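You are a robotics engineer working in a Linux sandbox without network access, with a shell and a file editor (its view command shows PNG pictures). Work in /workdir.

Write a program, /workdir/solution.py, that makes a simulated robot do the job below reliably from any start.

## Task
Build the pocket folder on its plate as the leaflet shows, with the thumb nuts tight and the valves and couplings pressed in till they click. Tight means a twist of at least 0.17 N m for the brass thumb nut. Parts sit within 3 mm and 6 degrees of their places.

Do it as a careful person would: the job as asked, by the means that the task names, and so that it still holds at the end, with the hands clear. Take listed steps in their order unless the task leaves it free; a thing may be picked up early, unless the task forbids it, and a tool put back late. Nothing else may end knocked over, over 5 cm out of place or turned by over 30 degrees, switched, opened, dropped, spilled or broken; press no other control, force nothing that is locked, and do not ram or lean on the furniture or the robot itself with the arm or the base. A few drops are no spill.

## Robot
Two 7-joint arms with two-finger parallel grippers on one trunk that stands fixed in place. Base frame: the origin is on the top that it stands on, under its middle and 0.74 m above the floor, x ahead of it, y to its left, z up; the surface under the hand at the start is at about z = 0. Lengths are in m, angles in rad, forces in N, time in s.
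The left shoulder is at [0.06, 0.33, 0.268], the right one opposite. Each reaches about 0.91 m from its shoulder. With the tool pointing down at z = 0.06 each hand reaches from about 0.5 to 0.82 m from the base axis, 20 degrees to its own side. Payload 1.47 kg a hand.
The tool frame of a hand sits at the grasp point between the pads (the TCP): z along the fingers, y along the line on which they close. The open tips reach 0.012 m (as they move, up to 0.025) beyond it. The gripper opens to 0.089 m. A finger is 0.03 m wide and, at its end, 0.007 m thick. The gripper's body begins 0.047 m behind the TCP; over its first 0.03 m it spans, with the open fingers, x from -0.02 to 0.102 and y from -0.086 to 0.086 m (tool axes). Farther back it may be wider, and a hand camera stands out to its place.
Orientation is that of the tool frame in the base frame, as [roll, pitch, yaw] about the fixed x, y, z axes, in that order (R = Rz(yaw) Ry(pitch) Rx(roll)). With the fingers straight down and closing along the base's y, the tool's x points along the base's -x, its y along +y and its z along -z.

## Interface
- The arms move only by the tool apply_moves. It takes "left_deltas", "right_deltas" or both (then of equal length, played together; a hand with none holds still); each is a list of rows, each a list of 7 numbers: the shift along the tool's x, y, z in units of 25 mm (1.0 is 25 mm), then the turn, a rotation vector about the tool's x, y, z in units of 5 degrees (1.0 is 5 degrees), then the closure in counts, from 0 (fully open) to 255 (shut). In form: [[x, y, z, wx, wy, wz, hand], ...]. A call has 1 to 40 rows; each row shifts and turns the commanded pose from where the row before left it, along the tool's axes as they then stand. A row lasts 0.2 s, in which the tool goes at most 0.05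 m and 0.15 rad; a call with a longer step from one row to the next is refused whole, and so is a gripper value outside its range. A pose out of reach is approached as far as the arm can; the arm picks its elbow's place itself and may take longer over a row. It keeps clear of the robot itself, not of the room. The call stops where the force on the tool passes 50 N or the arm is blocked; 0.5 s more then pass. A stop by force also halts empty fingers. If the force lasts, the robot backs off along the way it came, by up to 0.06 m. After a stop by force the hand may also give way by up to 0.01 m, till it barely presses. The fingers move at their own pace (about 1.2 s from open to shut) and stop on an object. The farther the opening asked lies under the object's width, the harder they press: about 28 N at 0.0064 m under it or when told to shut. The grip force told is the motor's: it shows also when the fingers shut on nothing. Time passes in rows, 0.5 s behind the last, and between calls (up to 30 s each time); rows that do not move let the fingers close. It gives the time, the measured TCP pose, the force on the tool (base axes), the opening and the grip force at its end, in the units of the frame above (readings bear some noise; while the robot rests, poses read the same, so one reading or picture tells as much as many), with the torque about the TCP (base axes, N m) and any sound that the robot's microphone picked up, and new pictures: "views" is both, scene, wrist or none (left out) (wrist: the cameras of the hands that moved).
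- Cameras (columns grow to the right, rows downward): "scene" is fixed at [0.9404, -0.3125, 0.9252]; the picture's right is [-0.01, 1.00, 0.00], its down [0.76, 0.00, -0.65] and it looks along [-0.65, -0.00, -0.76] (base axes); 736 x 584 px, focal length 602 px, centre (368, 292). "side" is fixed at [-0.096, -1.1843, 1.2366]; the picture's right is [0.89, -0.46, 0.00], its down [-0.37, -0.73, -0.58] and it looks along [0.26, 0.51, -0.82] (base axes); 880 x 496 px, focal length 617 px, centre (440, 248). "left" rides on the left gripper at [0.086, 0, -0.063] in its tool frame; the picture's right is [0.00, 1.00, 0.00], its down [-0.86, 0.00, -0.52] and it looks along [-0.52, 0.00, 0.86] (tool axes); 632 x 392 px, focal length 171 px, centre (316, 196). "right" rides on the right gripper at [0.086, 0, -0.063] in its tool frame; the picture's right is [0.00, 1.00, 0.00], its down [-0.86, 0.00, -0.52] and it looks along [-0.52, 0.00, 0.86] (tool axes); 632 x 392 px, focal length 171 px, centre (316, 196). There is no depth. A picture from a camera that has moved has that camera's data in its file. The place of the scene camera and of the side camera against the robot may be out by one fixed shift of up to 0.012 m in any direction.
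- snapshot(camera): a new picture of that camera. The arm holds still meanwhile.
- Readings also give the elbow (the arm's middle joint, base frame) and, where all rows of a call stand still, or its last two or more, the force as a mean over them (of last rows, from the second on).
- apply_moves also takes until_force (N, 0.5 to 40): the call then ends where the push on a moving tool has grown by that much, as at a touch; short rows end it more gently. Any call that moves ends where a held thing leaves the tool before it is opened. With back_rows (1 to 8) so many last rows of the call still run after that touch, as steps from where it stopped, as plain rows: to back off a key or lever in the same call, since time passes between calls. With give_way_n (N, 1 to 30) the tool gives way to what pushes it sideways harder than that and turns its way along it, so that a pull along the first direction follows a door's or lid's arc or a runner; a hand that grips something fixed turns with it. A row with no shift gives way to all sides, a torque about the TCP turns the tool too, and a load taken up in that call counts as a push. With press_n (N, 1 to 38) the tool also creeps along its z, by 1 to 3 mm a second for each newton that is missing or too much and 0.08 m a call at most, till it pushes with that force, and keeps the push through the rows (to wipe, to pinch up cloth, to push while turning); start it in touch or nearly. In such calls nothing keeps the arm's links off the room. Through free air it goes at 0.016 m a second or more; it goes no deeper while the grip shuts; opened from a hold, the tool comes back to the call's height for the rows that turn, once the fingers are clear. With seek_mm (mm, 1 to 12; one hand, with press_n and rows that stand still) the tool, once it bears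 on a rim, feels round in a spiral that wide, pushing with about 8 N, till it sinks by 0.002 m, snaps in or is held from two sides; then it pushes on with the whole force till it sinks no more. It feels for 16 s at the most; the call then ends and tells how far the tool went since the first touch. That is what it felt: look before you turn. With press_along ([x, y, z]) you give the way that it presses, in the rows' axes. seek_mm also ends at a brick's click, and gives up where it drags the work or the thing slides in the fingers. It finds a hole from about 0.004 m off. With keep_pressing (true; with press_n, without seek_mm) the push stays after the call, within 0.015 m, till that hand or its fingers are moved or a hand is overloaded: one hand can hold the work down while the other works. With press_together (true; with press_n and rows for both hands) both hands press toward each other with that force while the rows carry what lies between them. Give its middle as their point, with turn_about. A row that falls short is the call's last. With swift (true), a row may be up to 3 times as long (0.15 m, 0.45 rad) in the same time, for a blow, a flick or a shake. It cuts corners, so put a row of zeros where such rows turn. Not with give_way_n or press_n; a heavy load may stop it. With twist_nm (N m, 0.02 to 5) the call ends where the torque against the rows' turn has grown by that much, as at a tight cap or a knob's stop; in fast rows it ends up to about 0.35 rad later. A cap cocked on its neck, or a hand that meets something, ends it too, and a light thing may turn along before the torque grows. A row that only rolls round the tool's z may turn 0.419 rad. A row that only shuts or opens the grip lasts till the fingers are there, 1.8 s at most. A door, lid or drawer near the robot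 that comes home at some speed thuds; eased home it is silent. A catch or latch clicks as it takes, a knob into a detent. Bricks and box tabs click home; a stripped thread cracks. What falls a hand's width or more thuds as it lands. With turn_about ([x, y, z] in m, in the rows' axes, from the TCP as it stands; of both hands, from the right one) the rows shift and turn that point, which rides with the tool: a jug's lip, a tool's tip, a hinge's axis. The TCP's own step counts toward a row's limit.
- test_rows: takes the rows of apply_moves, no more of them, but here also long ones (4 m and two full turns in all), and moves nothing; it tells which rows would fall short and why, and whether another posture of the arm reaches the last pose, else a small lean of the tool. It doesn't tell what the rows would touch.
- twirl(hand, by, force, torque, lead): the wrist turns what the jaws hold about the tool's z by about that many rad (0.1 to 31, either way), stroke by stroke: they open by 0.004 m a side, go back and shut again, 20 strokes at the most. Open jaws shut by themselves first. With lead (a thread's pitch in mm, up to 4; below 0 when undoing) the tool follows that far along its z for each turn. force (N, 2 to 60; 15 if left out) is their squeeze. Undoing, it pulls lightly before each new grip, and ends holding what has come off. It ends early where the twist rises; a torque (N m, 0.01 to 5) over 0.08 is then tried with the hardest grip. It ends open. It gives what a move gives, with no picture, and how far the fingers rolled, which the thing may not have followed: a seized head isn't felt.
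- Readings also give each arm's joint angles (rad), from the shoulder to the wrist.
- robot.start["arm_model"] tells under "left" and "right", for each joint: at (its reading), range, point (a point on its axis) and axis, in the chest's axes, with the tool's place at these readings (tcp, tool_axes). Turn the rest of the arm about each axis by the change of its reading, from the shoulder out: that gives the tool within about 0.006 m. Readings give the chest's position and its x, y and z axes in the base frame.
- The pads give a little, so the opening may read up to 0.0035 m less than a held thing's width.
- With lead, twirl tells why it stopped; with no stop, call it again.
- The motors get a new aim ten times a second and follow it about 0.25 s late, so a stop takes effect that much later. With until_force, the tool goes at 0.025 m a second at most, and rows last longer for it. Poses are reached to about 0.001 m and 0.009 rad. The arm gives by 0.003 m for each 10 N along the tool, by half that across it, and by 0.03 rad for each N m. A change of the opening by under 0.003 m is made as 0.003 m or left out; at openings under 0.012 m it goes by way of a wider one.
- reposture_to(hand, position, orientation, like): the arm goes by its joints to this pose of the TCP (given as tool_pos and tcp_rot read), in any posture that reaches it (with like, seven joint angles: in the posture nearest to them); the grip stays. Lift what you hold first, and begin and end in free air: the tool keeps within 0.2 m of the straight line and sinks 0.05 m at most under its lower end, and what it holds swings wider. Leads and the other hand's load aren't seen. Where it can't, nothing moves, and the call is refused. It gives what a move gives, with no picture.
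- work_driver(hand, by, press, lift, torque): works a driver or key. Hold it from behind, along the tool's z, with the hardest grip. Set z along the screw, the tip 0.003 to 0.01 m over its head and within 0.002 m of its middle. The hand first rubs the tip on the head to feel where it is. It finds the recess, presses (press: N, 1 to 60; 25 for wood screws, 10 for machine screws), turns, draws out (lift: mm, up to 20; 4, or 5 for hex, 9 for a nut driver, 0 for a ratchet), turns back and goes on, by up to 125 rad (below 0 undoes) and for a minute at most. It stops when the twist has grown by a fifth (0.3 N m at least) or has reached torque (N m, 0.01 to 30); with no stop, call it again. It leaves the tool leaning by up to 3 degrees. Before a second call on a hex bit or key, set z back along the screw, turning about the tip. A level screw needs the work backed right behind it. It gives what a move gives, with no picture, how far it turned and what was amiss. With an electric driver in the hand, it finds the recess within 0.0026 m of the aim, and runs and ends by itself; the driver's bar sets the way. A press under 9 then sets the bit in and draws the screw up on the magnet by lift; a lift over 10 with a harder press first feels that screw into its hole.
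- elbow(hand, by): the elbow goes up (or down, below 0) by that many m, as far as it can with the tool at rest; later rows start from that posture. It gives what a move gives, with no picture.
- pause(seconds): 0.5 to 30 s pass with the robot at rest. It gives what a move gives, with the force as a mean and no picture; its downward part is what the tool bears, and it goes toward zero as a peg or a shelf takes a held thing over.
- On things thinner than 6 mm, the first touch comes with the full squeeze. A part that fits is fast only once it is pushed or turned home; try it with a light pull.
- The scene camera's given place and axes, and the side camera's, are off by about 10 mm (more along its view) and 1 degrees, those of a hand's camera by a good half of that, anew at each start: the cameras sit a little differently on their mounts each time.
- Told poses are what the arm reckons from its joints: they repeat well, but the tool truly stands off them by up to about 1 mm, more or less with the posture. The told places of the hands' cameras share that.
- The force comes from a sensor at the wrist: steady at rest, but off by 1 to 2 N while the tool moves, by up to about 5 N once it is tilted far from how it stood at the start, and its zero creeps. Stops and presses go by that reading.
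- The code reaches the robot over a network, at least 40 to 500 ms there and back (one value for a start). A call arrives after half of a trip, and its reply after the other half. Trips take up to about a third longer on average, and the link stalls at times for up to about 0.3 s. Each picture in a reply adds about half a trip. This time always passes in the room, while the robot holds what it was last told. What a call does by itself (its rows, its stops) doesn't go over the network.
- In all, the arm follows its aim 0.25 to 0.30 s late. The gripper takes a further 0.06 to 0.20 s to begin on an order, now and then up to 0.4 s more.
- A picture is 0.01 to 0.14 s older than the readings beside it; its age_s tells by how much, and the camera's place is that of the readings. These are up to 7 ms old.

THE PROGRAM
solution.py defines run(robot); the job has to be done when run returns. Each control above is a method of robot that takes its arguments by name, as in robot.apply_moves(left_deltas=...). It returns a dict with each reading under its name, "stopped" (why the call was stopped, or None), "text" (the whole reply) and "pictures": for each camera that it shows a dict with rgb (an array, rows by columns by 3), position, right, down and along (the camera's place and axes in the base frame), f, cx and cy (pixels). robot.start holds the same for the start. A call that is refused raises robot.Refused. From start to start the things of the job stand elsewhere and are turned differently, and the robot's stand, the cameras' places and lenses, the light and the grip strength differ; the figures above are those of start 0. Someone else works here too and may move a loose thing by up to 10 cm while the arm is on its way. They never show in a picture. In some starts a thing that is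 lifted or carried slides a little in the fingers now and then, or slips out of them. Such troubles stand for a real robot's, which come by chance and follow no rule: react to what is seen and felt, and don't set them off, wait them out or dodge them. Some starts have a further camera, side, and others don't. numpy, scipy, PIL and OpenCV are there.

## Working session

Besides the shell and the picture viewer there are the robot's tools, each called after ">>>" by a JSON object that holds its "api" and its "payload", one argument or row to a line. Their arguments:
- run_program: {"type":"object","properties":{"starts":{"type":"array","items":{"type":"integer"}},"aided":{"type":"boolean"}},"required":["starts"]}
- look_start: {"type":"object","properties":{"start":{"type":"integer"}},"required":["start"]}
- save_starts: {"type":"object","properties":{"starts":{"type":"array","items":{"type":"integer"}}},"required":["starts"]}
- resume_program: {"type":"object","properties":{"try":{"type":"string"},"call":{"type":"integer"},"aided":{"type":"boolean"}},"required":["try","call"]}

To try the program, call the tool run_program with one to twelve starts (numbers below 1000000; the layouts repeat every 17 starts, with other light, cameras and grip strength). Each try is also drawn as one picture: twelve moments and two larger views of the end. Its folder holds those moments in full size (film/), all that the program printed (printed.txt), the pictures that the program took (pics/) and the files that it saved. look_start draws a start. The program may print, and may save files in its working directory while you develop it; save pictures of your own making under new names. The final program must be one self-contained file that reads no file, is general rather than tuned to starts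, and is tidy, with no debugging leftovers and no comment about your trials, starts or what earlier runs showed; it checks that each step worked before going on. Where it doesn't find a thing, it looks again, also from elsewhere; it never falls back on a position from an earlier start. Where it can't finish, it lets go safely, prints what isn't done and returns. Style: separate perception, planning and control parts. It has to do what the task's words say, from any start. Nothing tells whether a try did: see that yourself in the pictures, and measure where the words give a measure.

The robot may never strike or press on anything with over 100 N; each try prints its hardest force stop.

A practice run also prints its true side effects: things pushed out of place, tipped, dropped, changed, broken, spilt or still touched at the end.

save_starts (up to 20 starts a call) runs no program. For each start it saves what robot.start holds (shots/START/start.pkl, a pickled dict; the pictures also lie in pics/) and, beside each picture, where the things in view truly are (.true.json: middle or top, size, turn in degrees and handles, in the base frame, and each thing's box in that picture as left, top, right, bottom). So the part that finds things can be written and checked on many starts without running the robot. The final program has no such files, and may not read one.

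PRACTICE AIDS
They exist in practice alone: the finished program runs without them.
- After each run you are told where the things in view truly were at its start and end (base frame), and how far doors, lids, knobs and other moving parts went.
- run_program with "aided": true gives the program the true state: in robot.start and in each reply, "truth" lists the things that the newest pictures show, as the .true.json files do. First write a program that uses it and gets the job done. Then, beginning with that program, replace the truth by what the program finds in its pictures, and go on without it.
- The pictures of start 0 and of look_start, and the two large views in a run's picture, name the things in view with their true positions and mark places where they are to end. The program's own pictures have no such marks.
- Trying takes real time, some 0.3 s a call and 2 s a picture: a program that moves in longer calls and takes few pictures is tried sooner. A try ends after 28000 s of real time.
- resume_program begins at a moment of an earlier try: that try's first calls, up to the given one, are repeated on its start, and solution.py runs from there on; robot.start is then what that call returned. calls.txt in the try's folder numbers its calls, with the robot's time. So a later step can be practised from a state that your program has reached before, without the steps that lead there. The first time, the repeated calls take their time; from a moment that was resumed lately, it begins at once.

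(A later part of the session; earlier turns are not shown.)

```bash
cd /workdir; cat src/a_geometry.py src/b_models.py
```

```text
"""Builds the pocket folder on its plate, step by step as the leaflet shows.

The file has six parts: geometry, models of the things, perception, planning,
control and the job itself.  Poses are 4 x 4 matrices, lengths are in metres.
"""

import functools
import itertools
from collections import namedtuple

import cv2
import numpy as np
from scipy import ndimage
from scipy.sparse.csgraph import dijkstra
from scipy.spatial import Delaunay
from scipy.spatial.transform import Rotation

MM = 0.001
DEG = np.pi / 180
X, Y, Z = np.eye(3)


# =============================================================================
# Geometry
# =============================================================================

def frame(rotation=np.eye(3), position=(0, 0, 0)):
    pose = np.eye(4)
    pose[:3, :3] = rotation
    pose[:3, 3] = position
    return pose


def shift(vector):
    return frame(position=vector)


def turn(axis, angle):
    return frame(Rotation.from_rotvec(np.asarray(axis, float) * angle).as_matrix())


def planar(x, y, yaw, z=0.0):
    return shift((x, y, z)) @ turn(Z, yaw)


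def twist(six):
    """The pose of a small shift (first three numbers) and turn (last three)."""
    return frame(Rotation.from_rotvec(six[3:]).as_matrix(), six[:3])


def untwist(pose):
    return np.r_[pose[:3, 3], Rotation.from_matrix(pose[:3, :3]).as_rotvec()]


def inverse(pose):
    return frame(pose[:3, :3].T, -pose[:3, :3].T @ pose[:3, 3])


def carry(pose, points):
    return np.asarray(points) @ pose[:3, :3].T + pose[:3, 3]


def raised(pose, height):
    return shift((0, 0, height)) @ pose


def place_of(pose):
    return pose[:3, 3]


def heading(vector):
    return np.arctan2(vector[1], vector[0])


def wrap(angle):
    return (angle + np.pi) % (2 * np.pi) - np.pi


def length(vectors):
    return np.linalg.norm(vectors, axis=-1)


def unit(vectors):
    vectors = np.asarray(vectors, float)
    return vectors / np.maximum(length(vectors), 1e-12)[..., None]


def lean_of(pose):
    """The angle between a pose's z axis and the vertical."""
    return np.arccos(np.clip(pose[2, 2], -1, 1))


def rectangle(x0, x1, y0, y1):
    return np.array([(x0, y0), (x1, y0), (x1, y1), (x0, y1)], float)


def circle(radius, centre=(0, 0), corners=20):
    angles = np.arange(corners) * 2 * np.pi / corners
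    return np.c_[np.cos(angles), np.sin(angles)] * radius + centre


def rounded(x0, x1, y0, y1, radius):
    centres = rectangle(x0 + radius, x1 - radius, y0 + radius, y1 - radius)
    arcs = np.roll(circle(radius, corners=8), 4, 0)
    return np.array([centre + arcs[(2 * i + k) % 8] for i, centre in enumerate(centres)
                     for k in range(3)])


def mirrored(half):
    """Closes the y > 0 half of an outline, given counter-clockwise."""
    return np.array(list(half) + [(x, -y) for x, y in reversed(half) if y], float)


class Boxes:
    """Boxes given by their poses and half sizes."""

    def __init__(self, poses, halves):
        self.poses, self.halves = poses, halves

    def __getitem__(self, index):
        return Boxes(self.poses[index], self.halves[index])

    @staticmethod
    def joined(groups):
        return Boxes(np.concatenate([np.zeros((0, 4, 4))] + [group.poses for group in groups]),
                     np.concatenate([np.zeros((0, 3))] + [group.halves for group in groups]))

    def at(self, poses):
        """These boxes carried by a pose, or by each of a stack of poses in turn."""
        moved = (np.reshape(poses, (-1, 1, 4, 4)) @ self.poses).reshape(-1, 4, 4)
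        return Boxes(moved, np.resize(self.halves, (len(moved), 3)))

    def floors(self):
        return self.poses[:, 2, 3] - (np.abs(self.poses[:, 2, :3]) * self.halves).sum(1)

    def distances(self, points):
        """From each box (rows) to each point (columns)."""
        local = (points - self.poses[:, None, :3, 3]) @ self.poses[:, :3, :3]
        return length(np.maximum(np.abs(local) - self.halves[:, None], 0))

    def gaps(self, others, limit):
        """For each box the gap to the nearest of the others, below 0 where they cut."""
        gaps = np.full(len(self.poses), limit)
        centres, radii = self.poses[:, :3, 3], length(self.halves)
        middle = centres.mean(0)
        others = others[others.distances(middle)[:, 0]
                        < (length(centres - middle) + radii).max() + limit]
        j, i = np.nonzero(others.distances(centres) < radii + limit)
        back = self.poses[i, :3, :3]
        theirs = others.poses[j, :3, :3].transpose(0, 2, 1) @ back
        offset = (others.poses[j, None, :3, 3] - centres[i, None]) @ back
        crossed = np.cross(np.eye(3)[:, None], theirs[:, None]).reshape(-1, 9, 3)
        crossed[length(crossed) < 1e-6] = X
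        axes = np.concatenate([np.zeros_like(theirs) + np.eye(3), theirs, unit(crossed)], 1)
        apart = (np.abs((axes * offset).sum(2)) - (np.abs(axes) * self.halves[i, None]).sum(2)
                 - (np.abs(axes @ theirs.transpose(0, 2, 1)) * others.halves[j, None]).sum(2))
        np.minimum.at(gaps, i, apart.max(1))
        return gaps


class Shape:
    """A thing's form: convex solids, and points on the edges a camera can see.

    The building methods take millimetres.  A weight tells how well an edge
    shows in pictures; edges of weight 0 only hide what lies behind them.
    """

    def __init__(self, spacing=1.5):
        self.spacing = spacing
        self._solids, self._boxes, self._rows = [], [], []

    def _edge(self, a, b, face_a, face_b, sharp, weight, painted=False):
        if weight:
            count = max(1, round(length(b - a) / self.spacing + 0.013))
            for share in (np.arange(count) + 0.5) / count:
                self._rows.append(np.r_[(a + share * (b - a)) * MM, unit(b - a),
                                        face_a, face_b, sharp, weight, painted])

    def loft(self, lower, upper, z0, z1, weight=1.0, rims=(1, 1), at=np.eye(4)):
        """A solid between two counter-clockwise outlines; rims weigh their creases."""
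        low = carry(at, np.c_[lower, np.full(len(lower), z0)])
        high = carry(at, np.c_[upper, np.full(len(upper), z1)])
        up = at[:3, 2]
        sides = unit(np.cross(np.roll(low, -1, 0) - low, high - low))
        for i, side in enumerate(sides):
            j = (i + 1) % len(sides)
            sharp = side @ sides[j] < 0.7
            self._edge(low[j], high[j], side, sides[j], 0.3 * sharp, weight)
            if rims[0] is not None:
                self._edge(low[i], low[j], side, -up, rims[0], weight)
            if rims[1] is not None:
                self._edge(high[i], high[j], side, up, rims[1], weight)
        normals = np.vstack([sides, -up, up])
        through = np.vstack([low, low[0], high[0]]) * MM
        self._solids.append((normals, (normals * through).sum(1), np.vstack([low, high]) * MM))
        both = np.vstack([lower, upper])
        least, most = np.r_[both.min(0), z0], np.r_[both.max(0), z1]
        self._boxes.append((frame(at[:3, :3], carry(at, (least + most) / 2) * MM),
                            (most - least) / 2 * MM))
        return self

    def block(self, x0, x1, y0, y1, z0, z1, **options):
        """A box that shows no edges."""
        return self.prism(rectangle(x0, x1, min(y0, y1), max(y0, y1)), z0, z1, weight=0, **options)

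    def prism(self, outline, z0, z1, **options):
        return self.loft(outline, outline, z0, z1, **options)

    def lathe(self, profile, centre=(0, 0), corners=20, **options):
        """A solid of revolution from (radius, z) pairs with z rising."""
        for (r0, z0), (r1, z1) in zip(profile, profile[1:]):
            if z1 > z0:
                self.loft(circle(r0, centre, corners), circle(r1, centre, corners),
                          z0, z1, **options)
        return self

    def mark(self, outline, z, weight=1.0, painted=False, at=np.eye(4)):
        """The rim of a hole, the border of a patch or a painted line on a top face."""
        points = carry(at, np.c_[outline, np.full(len(outline), z)])
        for a, b in zip(points, np.roll(points, -1, 0)):
            self._edge(a, b, at[:3, 2], at[:3, 2], 1, weight, painted)
        return self

    def done(self):
        rows = np.array(self._rows).reshape(-1, 15)
        self.points, self.tangents = rows[:, :3], rows[:, 3:6]
        self._face_a, self._face_b = rows[:, 6:9], rows[:, 9:12]
        self._sharp, self._weight = rows[:, 12], rows[:, 13]
        self.painted = rows[:, 14] > 0
        self.corners = np.vstack([solid[2] for solid in self._solids])
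        self.boxes = Boxes(*map(np.array, zip(*self._boxes)))
        self.middle = (self.corners.min(0) + self.corners.max(0)) / 2
        self.radius = length(self.corners - self.middle).max()
        return self

    def hides(self, eye, points, grown=-0.15 * MM):
        """Which points this shape hides from the eye, both in its own frame."""
        hidden = np.zeros(len(points), bool)
        rays = eye - points
        offsets = self.boxes.poses[:, None, :3, 3] - points
        shares = np.clip((offsets * rays).sum(2) / (rays ** 2).sum(1), 0, 1)
        close = length(offsets - shares[..., None] * rays) < length(self.boxes.halves)[:, None] + grown
        for i in np.flatnonzero(close.any(1)):
            normals, levels, _ = self._solids[i]
            slope = rays[close[i]] @ normals.T
            slope[np.abs(slope) < 1e-12] = 1e-12
            cut = (levels + grown - points[close[i]] @ normals.T) / slope
            enter = np.where(slope < 0, cut, 0).max(1, initial=0)
            leave = np.where(slope > 0, cut, 1).min(1, initial=1)
            hidden[close[i]] |= enter < leave
        return hidden

    def facing(self, eyes):
        """The weight of each edge point (columns) as it faces each eye (rows)."""
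        rays = np.reshape(eyes, (-1, 1, 3)) - self.points
        front_a = (rays * self._face_a).sum(2) > 0
        front_b = (rays * self._face_b).sum(2) > 0
        return self._weight * np.where(front_a != front_b, 1, self._sharp * front_a)


# =============================================================================
# Models
# =============================================================================

FULL_OPENING = 88.8 * MM
PAD_HALF = 15 * MM
FINGER_BOXES, VISIBLE_BOXES = 4, 8


def pointing(yaw, tilt=0.0):
    """The tool with its camera toward the yaw; with no tilt the fingers point straight down."""
    return turn(Z, yaw) @ turn(X, np.pi) @ turn(Y, tilt)


def tip_reach(opening):
    """How far the fingertips reach beyond the TCP; they swing on 55 mm links."""
    return np.sqrt(55 ** 2 - (opening / MM / 2 - 8.95) ** 2) * MM - 30 * MM


@functools.lru_cache(maxsize=None)
def _gripper(opening_mm):
    half, tip = opening_mm / 2, tip_reach(opening_mm * MM) / MM
    shape = Shape()
    for side in (1, -1):
        shape.block(-15, 15, side * half, side * (half + 7), tip - 12, tip)
        shape.block(-15, 15, side * half, side * (half + 14), tip - 40, tip - 12)
    for side in (1, -1):
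        shape.block(-18, 18, side * (half + 4), side * (half + 30), -47, tip - 34)
    wide = max(54, half + 45)
    shape.block(-28, 28, -wide, wide, -80, -45)
    shape.block(-41, 41, -52, 52, -175, -80)
    shape.block(-66, -35, -20, 20, -119, -71)
    shape.block(35, 100, -12, 12, -168, -88)
    shape.block(-18, 18, -18, 18, -18, 18, at=shift((93, 0, -75)) @ turn(Y, -31 * DEG))
    return shape.done()


def gripper(opening):
    """The gripper in its tool frame: the finger boxes come first, the camera comes last."""
    return _gripper(round(opening / MM * 2) / 2)


# The plate's frame has x toward the leaflet and its origin on the table.
PLATE_TOP = 14
POCKET = mirrored([(88, 66), (-20, 60), (-50, 0)])
KNOB_X = 28.3
BAR_OFFSET, CYLINDER_SPAN = 21, 66


def _fold_frames():
    """For each folded edge of the pocket a frame at its middle, with y pointing outward."""
    frames = []
    for a, b in zip(POCKET, POCKET[1:]):
        frames.append(planar(*(a + b) / 2 * MM, heading(a - b), PLATE_TOP * MM))
    return frames


TEMPLATE_SEAT = planar(KNOB_X * MM, 0, 0, PLATE_TOP * MM)
BAR_SEATS = [fold @ shift((0, BAR_OFFSET * MM, 0)) for fold in _fold_frames()]
CYLINDER_SEATS = [seat @ planar(0, CYLINDER_SPAN * MM, -90 * DEG) for seat in BAR_SEATS]
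BAR_HOLES = (32, 20, 20, 32)
MANIFOLD_SEAT = planar(124 * MM, 0, -90 * DEG, PLATE_TOP * MM)
NUT_SEAT = shift((0, 0, 30 * MM))
VALVE_SEAT = shift((33 * MM, 0, 30 * MM))
RED_SEAT, GREEN_SEAT = shift((-20 * MM, 0, 22 * MM)), shift((20 * MM, 0, 22 * MM))


def _plate():
    shape = Shape(4).prism(rectangle(-149, 149, -184, 184), 0, PLATE_TOP, rims=(0, 0))
    shape.mark(mirrored([(88.2, 66.25), (-20.2, 60.2), (-50.35, 0)]), PLATE_TOP, 2, painted=True)
    pins = [((64, y), 3, 9) for y in (36, -36)] + [((124, 48), 3, 15), ((124, -48), 4.5, 15)]
    for seat, hole in zip(BAR_SEATS, BAR_HOLES):
        pins += [(carry(seat, (x * MM, 0, 0))[:2] / MM, 3, 9) for x in (hole, -hole)]
    pins += [(place_of(seat)[:2] / MM, 3, 41) for seat in CYLINDER_SEATS]
    for centre, radius, height in pins:
        shape.prism(circle(radius, centre, 8), PLATE_TOP, PLATE_TOP + height, weight=0)
    return shape.done()


def _template():
    shape = Shape(3).prism(POCKET - (KNOB_X, 0), 0, 2, rims=(0, 0))
    shape.lathe([(7, 2), (7, 10)], rims=(0, 0), weight=0.5)
    shape.lathe([(11, 10), (11, 23), (9.5, 24.5)], rims=(0, 0))
    for y in (36, -36):
        shape.mark(circle(3.6, (64 - KNOB_X, y), 12), 2, 0.5)
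    return shape.done()


def _bar(half, hole):
    outline = np.array([(4 - half, -17), (half - 4, -17), (half, -8), (half, 11), (-half, 11),
                        (-half, -8)])
    shape = Shape().prism(outline, 0, 3, rims=(0, 0))
    shape.prism(rectangle(-11, 11, -11, 11), 3, 15, rims=(None, 0.3))
    shape.lathe([(2.9, 15), (2.9, 25.5), (2, 27)], corners=12, rims=(0, 0), weight=0.5)
    for x in (hole, -hole):
        shape.mark(circle(3.6, (x, 0), 16), 3, 0.6)
    return shape.done()


def _cylinder():
    shape = Shape().prism(rounded(-12.8, 42.9, -15, 15, 2), 0, 30, rims=(0, 0.2))
    shape.lathe([(2.5, 43), (2.5, 58)], corners=12, rims=(None, None), weight=0.4,
                at=shift((0, 0, 19.5)) @ turn(Y, 90 * DEG))
    shape.lathe([(8, 16.5), (8, 23.3)], (CYLINDER_SPAN, 0), rims=(0, 0.5), weight=0.6)
    shape.mark(circle(3.6, (CYLINDER_SPAN, 0), 16), 23.3, 0.6).mark(circle(3.6, corners=16), 30)
    return shape.mark(circle(3.25, (33, 0), 16), 30).mark(circle(5.75, (33, 0)), 30).done()


def _nut():
    shape = Shape(2).lathe([(7, 0), (7, 4)], weight=0)
    shape.lathe([(12.5, 4), (12.5, 14)], corners=32, rims=(0, 0.5))
    return shape.mark(circle(2.8, corners=16), 14).done()


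def _valve():
    shape = Shape().lathe([(1.5, -11), (2.4, -9.5)], corners=12, rims=(0, None), weight=0.3)
    shape.lathe([(2.4, -9.5), (2.4, 0)], corners=12, rims=(None, None))
    shape.lathe([(7, 0), (7, 15.7)], rims=(0.5, 0.5))
    return shape.lathe([(5.4, 15.7), (5.4, 24)], rims=(None, 0.3), weight=0.7).done()


def _coupling():
    shape = Shape().lathe([(2.8, -12.2), (3.75, -10.7), (3.75, 0)], corners=16, rims=(0, 0))
    shape.lathe([(8.7, 0), (8.7, 19.8)], corners=24, rims=(0.3, 0.3))
    return shape.lathe([(4.7, 19.8), (4.7, 29), (3.7, 32)], corners=16, rims=(0, 0)).done()


def _manifold():
    shape = Shape(2).prism(rounded(-62, 62, -15, 15, 3), 0, 22, rims=(0, 1), weight=0.6)
    for x, radius in ((-20, 12.45), (20, 12.45), (-20, 4.4), (20, 4.4), (-48, 3.5), (48, 5)):
        shape.mark(circle(radius, (x, 0), 32 if radius > 5 else 16), 22)
    return shape.done()


def _rack():
    shape = Shape(3).prism(rounded(-76, 76, -39, 39, 3), 0, 16, rims=(0, 0.3))
    for x in (-54.8, -18.3, 18.3, 54.8):
        shape.mark(circle(4.1, (x, 19.8), 12), 16)
    for x in (-25.4, 25.4):
        shape.mark(circle(5.1, (x, -18.8), 12), 16)
    return shape.done()


def _leaflet():
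    """The leaflet on its stand: x points away from the plate, the origin is at its foot."""
    page = shift((0, 0, -2)) @ turn(Z, -90 * DEG) @ turn(X, 60 * DEG)
    shape = Shape(8).prism(rectangle(-209, 209, 10, 308), -3, 0, at=page, weight=0.4, rims=(None, 0))
    for picture in ([(-174.5, 261.5), (-105, 244.5), (-125, 205.5), (-195, 223)],
                    [(-131.2, 95.7), (-40.3, 73.8), (-66, 22.2), (-159.7, 44.7)],
                    rectangle(59, 142, 22, 89)):
        shape.mark(np.array(picture), 0, at=page)
    shape.block(5, 200, -205, 205, 0, 6).block(85, 200, -150, 150, 0, 135)
    return shape.done()


def _foot():
    """The flange on which an arm stands, with its plugs."""
    shape = Shape().block(-92, -40, -28, 28, 15, 56)
    for angle in range(0, 180, 30):
        shape.block(-63, 63, -17, 17, 0, 11, at=turn(Z, angle * DEG))
    return shape.done()


def _mast_foot():
    """The foot of the mast between the arms, with its motor and bracket."""
    shape = Shape().block(-32, 32, -32, 32, 40, 88).block(-110, 71, -24, 24, 88, 108)
    for angle in range(0, 180, 30):
        shape.block(-47, 47, -12.5, 12.5, 0, 40, at=turn(Z, angle * DEG))
    return shape.done()


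def _surroundings():
    """Where furniture may stand round the table, in the frame of the plate at its middle."""
    shape = Shape().block(520, 1500, -1500, 1500, -500, 1500)
    for side in (1, -1):
        shape.block(420, 1500, side * 560, side * 1500, -500, 1500)
        shape.block(-900, 1500, side * 780, side * 1500, -500, 220)
    return shape.done()


PLATE, LEAFLET, FOOT, MAST_FOOT = _plate(), _leaflet(), _foot(), _mast_foot()
SURROUNDINGS = _surroundings()
UPRIGHT, LYING = np.eye(4), turn(Y, 90 * DEG)


# Where the pads can take hold, in mm: the point between them, the axis along which they close,
# the width there, how far the hold reaches to either side, and how deep below the point the
# tips should go and may go.
Site = namedtuple("Site", "point axis width reach depth deepest cost", defaults=[0])


class Kind:
    """What the things of one kind share.

    tones: the colours that give it away; they show at the core points (mm).
    rests: the ways in which it lies on a flat top.
    entry: how far above its seat it first meets a pin or a hole (mm).
    chance: the evidence that clutter may give for it.
    """

    def __init__(self, name, count, shape, tones, core, sites=(), entry=0, rests=(UPRIGHT,),
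                 is_round=False, chance=0.5):
        self.name, self.count, self.shape, self.tones = name, count, shape, tones
        self.core, self.sites, self.entry = np.array(core) * MM, sites, entry * MM
        self.is_round, self.chance = is_round, chance
        self.anchor = self.core.mean(0)
        self.rests = []
        for rest in rests:
            x, y, _ = carry(rest, self.anchor)
            self.rests.append(shift((-x, -y, -carry(rest, shape.corners)[:, 2].min())) @ rest)


def _row(start, end):
    return np.linspace(start, end, 6)


def _ring(radius, x, z):
    return np.c_[circle(radius, (x, 0), 6), np.full(6, z)]


def _all_round(height, *sizes):
    return [Site((0, 0, height), (x, y, 0), *sizes) for x, y in circle(1, corners=12)[:6]]


def _bar_kind(name, half, hole):
    sites = [Site((0, 0, 10), Y, 22, 11, 5, 5.3), Site((0, 0, 10), X, 22, 11, 5, 5.3, 0.3)]
    return Kind(name, 2, _bar(half, hole), ["dark"], _row((6 - half, -7, 5), (half - 6, -7, 5)),
                sites, entry=9)


class PlugKind(Kind):
    """A part that lies on its side and is pushed into its hole stem first.

    On the shoulder of its body stands a narrower neck.  Sizes are given in mm.
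    """

    def __init__(self, name, count, shape, tone, radius, shoulder, neck):
        least, most = shape.corners[:, 2].min() / MM, shape.corners[:, 2].max() / MM
        sites = [Site((0, 0, shoulder / 2), Y, 2 * radius, shoulder / 2, radius - 1.5, radius - 1.5),
                 Site((0, 0, (least + most) / 2), Z, most - least, 2, 5, 5, 3)]
        core = _row((-0.57 * radius, 0, 0.25 * shoulder), (-0.57 * radius, 0, 0.75 * shoulder))
        super().__init__(name, count, shape, [tone], core, sites, -least, [LYING], True, chance=0.3)
        self.shoulder, self.neck = shoulder * MM, neck * MM


RACK = Kind("rack", 1, _rack(), ["wood"], _row((-60, 0, 16), (60, 0, 16)))
TEMPLATE = Kind("template", 1, _template(), ["dark"], _ring(5, 0, 19),
                _all_round(17, 22, 2, 8, 12), entry=9)
LONG_BAR, SHORT_BAR = _bar_kind("long bar", 48, 32), _bar_kind("short bar", 28, 20)
CYLINDER = Kind("cylinder", 4, _cylinder(), ["blue"], _row((-7, 0, 22), (37, 0, 22)),
                [Site((17, 0, 20), Y, 30, 22, 9, 15)], entry=41)
NUT = Kind("thumb nut", 4, _nut(), ["brass", "light"], _ring(8, 0, 12),
           _all_round(9, 23.5, 2, 5.5, 7), entry=11, is_round=True)
VALVE = PlugKind("valve", 4, _valve(), "light", 7, 15.7, 10.8)
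MANIFOLD = Kind("manifold", 1, _manifold(), ["red"], _ring(8.5, -20, 22),
                [Site((0, 0, 13), Y, 30, 25, 7, 9)], entry=15)
RED_COUPLING, GREEN_COUPLING = (PlugKind(f"{tone} coupling", 1, _coupling(), tone, 8.7, 19.8, 9.4)
                                for tone in ("red", "green"))
PLUGS = [VALVE, RED_COUPLING, GREEN_COUPLING]
KINDS = [RACK, TEMPLATE, LONG_BAR, SHORT_BAR, CYLINDER, NUT, MANIFOLD] + PLUGS


class Body:
    """A shape at a pose."""

    def __init__(self, shape, pose):
        self.shape, self.pose = shape, pose

    @property
    def middle(self):
        return carry(self.pose, self.shape.middle)

    @property
    def boxes(self):
        return self.shape.boxes.at(self.pose)

    def hides(self, eye, points, grown=0.0):
        back = inverse(self.pose)
        return self.shape.hides(carry(back, eye), carry(back, points), grown)


class Thing(Body):
    """A part, with the evidence and pixel size of its best view and the support of all views."""

    def __init__(self, kind, pose, evidence=0.0, pixel=np.inf, support=0.0):
        super().__init__(kind.shape, pose)
        self.kind, self.evidence, self.pixel, self.support = kind, evidence, pixel, support
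        self.inspected = pixel < 0.75 * MM
```

```bash
cd /workdir; cat src/c1_views.py
```

```text
# =============================================================================
# Perception
# =============================================================================

class TableGrid:
    """Square cells that cover the table round the robot; rows run along x."""

    LOW, HIGH = np.array([-0.36, -1.08]), np.array([0.88, 1.08])

    def __init__(self, cell, height, low=LOW, high=HIGH):
        self.cell = cell
        xs, ys = (np.arange(a, b, cell, dtype=np.float32) for a, b in zip(low, high))
        self.points = np.stack(np.meshgrid(xs, ys, np.float32(height), indexing="ij"), -1)[:, :, 0]


def camera_pose(picture):
    u, _, vt = np.linalg.svd(np.column_stack([picture[k] for k in ("right", "down", "along")]))
    return frame(u @ vt, picture["position"])


class View:
    """A hand camera's picture, with the camera's pose and what the robot covers in it."""

    def __init__(self, picture, tool, opening, robot_balls, correction):
        self.colours = picture["rgb"].astype(np.float32)
        self.size = np.array(self.colours.shape[1::-1])
        self.focal, self.centre = picture["f"], np.array([picture["cx"], picture["cy"]])
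        self.told, self.tool, self.opening = camera_pose(picture), tool, opening
        self._robot_depth = self._depth_of(robot_balls)
        self._fields = {}
        self.correct(correction)

    def correct(self, correction):
        """Sets how the camera truly sits against its told pose."""
        self.pose = self.told @ correction
        self.eye = place_of(self.pose)
        self._fingers = np.zeros(self.size[::-1], np.uint8)
        lattice = np.array(list(itertools.product(np.linspace(-1, 1, 5), repeat=3)))
        boxes = gripper(self.opening).boxes[:VISIBLE_BOXES].at(self.tool)
        for pose, half in zip(boxes.poses, boxes.halves):
            pixels, depths = self.project(carry(pose, lattice * half))
            hull = cv2.convexHull(np.round(pixels[depths > 0.01]).astype(np.int32))
            cv2.fillConvexPoly(self._fingers, hull, 1)
        self._fingers = cv2.dilate(self._fingers, np.ones((3, 3))) > 0

    def _depth_of(self, balls, step=4):
        columns, rows = np.meshgrid(*(np.arange(step / 2, n + step, step) for n in self.size))
        rays = np.dstack([(np.dstack([columns, rows]) - self.centre) / self.focal,
                          np.ones_like(rows)]).astype(np.float32)
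        centres = carry(inverse(self.told), balls[:, :3]).astype(np.float32)
        along = unit(rays).astype(np.float32) @ centres.T
        met = (along > 0) & (length(centres) ** 2 - along ** 2 < (balls[:, 3] + 0.008) ** 2)
        depth = np.where(met, along, 9).min(2) / length(rays)
        return np.kron(depth, np.ones((step, step)))

    def project(self, points):
        local = carry(inverse(self.pose), points)
        depths = np.maximum(local[..., 2], 1e-3)
        return self.centre + self.focal * local[..., :2] / depths[..., None], depths

    def shows(self, points):
        """Which points lie in the picture, not behind the robot."""
        pixels, depths = self.project(points)
        inside = ((pixels > 3) & (pixels < self.size - 3)).all(-1) & (depths > 0.02)
        column, row = np.moveaxis(np.where(inside[..., None], pixels, 0).astype(int), -1, 0)
        return inside & ~self._fingers[row, column] & (depths < self._robot_depth[row, column])

    def pixel_size(self, points):
        """The width of a pixel at the points."""
        return self.project(points)[1] / self.focal

    def slant(self, points):
        return np.arccos(unit(self.eye - points)[..., 2])

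    def sample(self, pixels, image=None, method=cv2.INTER_LINEAR):
        return cv2.remap(self.colours if image is None else image,
                         np.clip(pixels - 0.5, -9, 9999).astype(np.float32), None, method,
                         borderMode=cv2.BORDER_REPLICATE)

    def from_above(self, grid):
        """The colours on a grid, with the bare table as (1, 1, 1), and where they are known."""
        known = self.shows(grid.points)
        colours = self.sample(self.project(grid.points)[0])
        return colours / self.white, known

    def white(self):
        """The colour of the bare table."""
        pixels = self.colours[::3, ::3].reshape(-1, 3)
        light = pixels[pixels.min(1) > 0.75 * np.percentile(pixels.min(1), 92)]
        return np.median(light, 0)

    def edge_field(self, level):
        """Per pixel how clearly an edge runs there, as a vector at twice its normal's angle."""
        if level not in self._fields:
            image = cv2.resize(self.colours / self.white, None, fx=0.5 ** level, fy=0.5 ** level,
                               interpolation=cv2.INTER_AREA)
            image = cv2.GaussianBlur(image, None, 0.6)
            gx, gy = (cv2.Scharr(image, -1, dx, 1 - dx) / 32 for dx in (1, 0))
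            xx, yy, xy = (cv2.GaussianBlur(product.mean(2), None, 0.7)
                          for product in (gx * gx, gy * gy, gx * gy))
            floor = 0.012 ** 2 + 3 * np.percentile(xx + yy, 30)
            field = np.dstack([xx - yy, 2 * xy]) / (xx + yy + floor)[..., None]
            field[cv2.resize(self._fingers.astype(np.uint8), field.shape[1::-1]) > 0] = 0
            self._fields[level] = np.pad(field[1:-1, 1:-1], ((1, 1), (1, 1), (0, 0)))
        return self._fields[level]


class Outline:
    """The edge points of a shape that a view should show, and where they fall in it."""

    def __init__(self, view, shape, pose, others=()):
        self.view = view
        eye = carry(inverse(pose), view.eye)
        weights = shape.facing(eye)[0]
        index = np.flatnonzero(weights)
        index = index[~shape.hides(eye, shape.points[index])]
        whole = weights[index].sum()
        index = index[view.shows(carry(pose, shape.points[index]))]
        for other in others:
            index = index[~other.hides(view.eye, carry(pose, shape.points[index]))]
        self.share = weights[index].sum() / whole
        self.local, self.painted = shape.points[index], shape.painted[index]
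        points = carry(pose, self.local)
        self.pixels = view.project(points)[0]
        runs = view.project(points + 0.1 * MM * shape.tangents[index] @ pose[:3, :3].T)[0] \
            - self.pixels
        self.normals = unit(runs)[:, ::-1] * (1, -1)
        self.weights = weights[index] * np.minimum(length(runs) * 10 * shape.spacing, 3)
        self.contrasts = np.zeros(len(points))

    def evidence(self):
        """How well the picture bears the edges out, from about 0 (not at all) to 1."""
        if not len(self.pixels):
            return 0.0
        field = self.view.sample(self.pixels[None], self.view.edge_field(0))[0]
        return (field * doubled(self.normals)).sum(1) @ self.weights / self.weights.sum()

    def snap(self, reach):
        """Moves each point to the edge that the picture has within reach, and weighs it anew."""
        if not len(self.pixels):
            return self
        fine = max(1, round(reach / 5))
        steps = np.arange(-reach - 2 * fine, reach + 2.01 * fine, 0.25 * fine)
        across = self.pixels[:, None] + steps[:, None] * self.normals[:, None]
        along = self.normals[:, None, ::-1] * (0.7, -0.7) * fine
        profiles = sum(self.view.sample(across + k * along, method=cv2.INTER_CUBIC)
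                       for k in (-1, 0, 1)) / (3 * self.view.white)
        profiles = ndimage.gaussian_filter1d(profiles, 1.5, axis=1)
        grey = profiles.mean(2)
        strength = np.where(self.painted[:, None],
                            grey[:, 8:-8] - (grey[:, :-16] + grey[:, 16:]) / 2,
                            length(profiles[:, 10:-6] - profiles[:, 6:-10]) / np.sqrt(3))
        before, here, after, steps = strength[:, :-2], strength[:, 1:-1], strength[:, 2:], steps[9:-9]
        peaks = np.where((here >= before) & (here > after), here, 0)
        best = np.arange(len(peaks)), (peaks * np.exp(-1.4 * (steps / reach) ** 2)).argmax(1)
        bend = np.minimum(before[best] - 2 * here[best] + after[best], -1e-6)
        offsets = steps[best[1]] + fine * np.clip((before[best] - after[best]) / bend, -1, 1) / 8
        self.pixels = self.pixels + offsets[:, None] * self.normals
        self.weights = self.weights * np.clip((peaks[best] - 0.015) / 0.08, 0, 1)
        self.contrasts = strength.max(1).clip(0)
        return self

    def equations(self, pose, about, spread):
        """The misfits in pixels, their weights, and their slopes for twists in the given frames."""
        points = carry(pose, self.local)
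        pixels, depths = self.view.project(points)
        misfits = ((pixels - self.pixels) * self.normals).sum(1)
        outward = ((pixels - self.view.centre) * self.normals).sum(1)
        pulls = np.c_[self.view.focal * self.normals, -outward] / depths[:, None] \
            @ self.view.pose[:3, :3].T
        slopes = [np.c_[pulls @ axes[:3, :3], np.cross(points - place_of(axes), pulls) @ axes[:3, :3]]
                  for axes in about]
        return misfits, self.weights / (1 + (misfits / spread) ** 2) / EDGE_NOISE ** 2, np.hstack(slopes)


EDGE_NOISE = 0.9
ON_TABLE = np.array([20 * MM, 20 * MM, 0.2 * MM, 0.3 * DEG, 0.3 * DEG, 20 * DEG])


def doubled(normals):
    x, y = normals[..., 0], normals[..., 1]
    return np.stack([x * x - y * y, 2 * x * y], -1)


def fit(views, shape, pose, freedom=ON_TABLE, axes=None, reaches=(4, 2.5, 1.5), others=()):
    """Refines a pose on the pictures' edges.

    The freedom tells how far it may well shift along and turn about the axes.
    """
    axes = shift(carry(pose, shape.middle)) if axes is None else axes
    local, six = inverse(axes) @ pose, np.zeros(6)
    for reach in reaches:
        outlines = [Outline(view, shape, pose, others).snap(reach) for view in views]
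        for _ in range(3):
            moved = axes @ shift(six[:3])
            misfits, weights, slopes = (np.concatenate(part) for part in zip(
                *(outline.equations(pose, [moved], 0.35 * reach) for outline in outlines)))
            six -= np.linalg.solve(slopes.T * weights @ slopes + np.diag(freedom ** -2.0),
                                   slopes.T @ (weights * misfits) + six / freedom ** 2)
            pose = axes @ twist(six) @ local
    return pose


def calibrate(views, plate, plate_is_known=False):
    """Finds how a hand's camera truly sits, and the plate's pose, from views of the plate."""
    play = 0.5 * MM if plate_is_known else 0.05
    freedom = np.r_[play, play, 1e-5, 1e-4, 1e-4, 3 * play, [6 * MM] * 3, [0.6 * DEG] * 3]
    state, start = np.zeros(12), plate
    for reach in (12, 8, 5, 3, 2, 1.5):
        for view in views:
            view.correct(twist(state[6:]))
        outlines = [Outline(view, PLATE, plate).snap(reach) for view in views]
        for _ in range(3):
            misfits, weights, slopes = (np.concatenate(part) for part in zip(
                *(outline.equations(plate, [plate, outline.view.pose], 0.3 * reach)
                  for outline in outlines)))
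            slopes[:, 6:] *= -1
            state -= np.linalg.solve(slopes.T * weights @ slopes + np.diag(freedom ** -2.0),
                                     slopes.T @ (weights * misfits) + state / freedom ** 2)
            plate = start @ twist(state[:6])
            for view in views:
                view.pose = view.told @ twist(state[6:])
    for view in views:
        view.correct(twist(state[6:]))
    return twist(state[6:]), plate


def best_fit(view, shape, poses, **options):
    """Fits each of the poses; gives the best as (evidence, pose)."""
    fitted = [fit([view], shape, pose, **options) for pose in poses]
    return max(((Outline(view, shape, pose, options.get("others", ())).evidence(), pose)
                for pose in fitted), key=lambda pair: pair[0])


def find_plate(view):
    """The plate's pose from a view from high up, or None."""
    grid = TableGrid(6 * MM, PLATE_TOP * MM)
    colours, known = view.from_above(grid)
    shade = cv2.GaussianBlur(np.log(colours.mean(2) + 0.05), None, 1.2)
    known = cv2.erode(known.astype(np.uint8), np.ones((5, 5)))
    slopes = np.dstack(np.gradient(shade)) * known[..., None]
    slopes /= length(slopes)[..., None] + 0.03
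    half = PLATE.boxes.halves[0, :2] / grid.cell
    offsets = np.dstack(np.mgrid[-42:43, -42:43])
    guesses = []
    for yaw in np.arange(0, np.pi, 4 * DEG):
        axes = turn(Z, yaw)[:2, :2]
        local = offsets @ axes
        beyond = np.abs(local) - half
        rim = np.exp(-beyond ** 2) * (beyond[..., ::-1] < 0) * np.sign(local) @ axes.T
        score = sum(cv2.filter2D(slopes[..., k], -1, rim[..., k], borderType=cv2.BORDER_CONSTANT)
                    for k in (0, 1))
        guesses.append((score.max(), *grid.points.reshape(-1, 3)[score.argmax(), :2], yaw))
    _, x, y, yaw = max(guesses)
    loose = np.array([0.05, 0.05, 0.01, 1 * DEG, 1 * DEG, 0.3])
    evidence, pose = best_fit(view, PLATE, [planar(x, y, yaw), planar(x, y, yaw + np.pi)],
                              freedom=loose, reaches=(6, 4, 2))
    return evidence, planar(*place_of(pose)[:2], heading(pose[:3, 0]))


def search(view, shape, poses, shifts, level):
    """A rough evidence for each of the poses (rows) with each of the shifts (columns)."""
    some = slice(None, None, len(shape.points) // 260 + 1)
    back = inverse(view.pose)
    shifts = (shifts @ back[:3, :3].T).astype(np.float32)
    eyes = [carry(inverse(pose), view.eye) for pose in poses]
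    scores = []
    for pose, weights in zip(poses, shape.facing(eyes)[:, some]):
        seen = weights > 0
        points = carry(back @ pose, shape.points[some][seen])
        tangents = shape.tangents[some][seen] @ (back @ pose)[:3, :3].T
        runs = tangents[:, :2] - points[:, :2] * tangents[:, 2:] / points[:, 2:]
        weights = weights[seen] * length(runs)
        moved = points.astype(np.float32) + shifts[:, None]
        pixels = view.centre + view.focal * moved[..., :2] / np.maximum(moved[..., 2:], 0.01)
        field = view.sample(pixels * 0.5 ** level, view.edge_field(level))
        scores.append(field.reshape(len(shifts), -1)
                      @ (-doubled(unit(runs)) * weights[:, None]).ravel() / weights.sum())
    return np.array(scores)


def lattice(xs, ys):
    return np.array([(x, y, 0) for x in xs for y in ys])


def refine_leaflet(views, pose):
    freedom = np.array([0.02, 0.02, 0.002, 0.2 * DEG, 1 * DEG, 0.2])
    return fit(views, LEAFLET, pose, freedom, pose, reaches=(8, 5, 3, 2))


def find_leaflet(views, plate):
    """The leaflet's pose behind the plate, with the evidence for it."""
    poses = [plate @ planar(0.24, 0, yaw) for yaw in np.arange(-20, 21, 2.5) * DEG]
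    shifts = lattice(np.arange(-84, 110, 7), np.arange(-200, 201, 7)) * MM @ plate[:3, :3].T
    scores = sum(search(view, LEAFLET, poses, shifts, 2) for view in views)
    row, column = np.unravel_index(scores.argmax(), scores.shape)
    pose = refine_leaflet(views, shift(shifts[column]) @ poses[row])
    outlines = [Outline(view, LEAFLET, pose) for view in views]
    return np.average([outline.evidence() for outline in outlines],
                      weights=[outline.share + 1e-6 for outline in outlines]), pose
```

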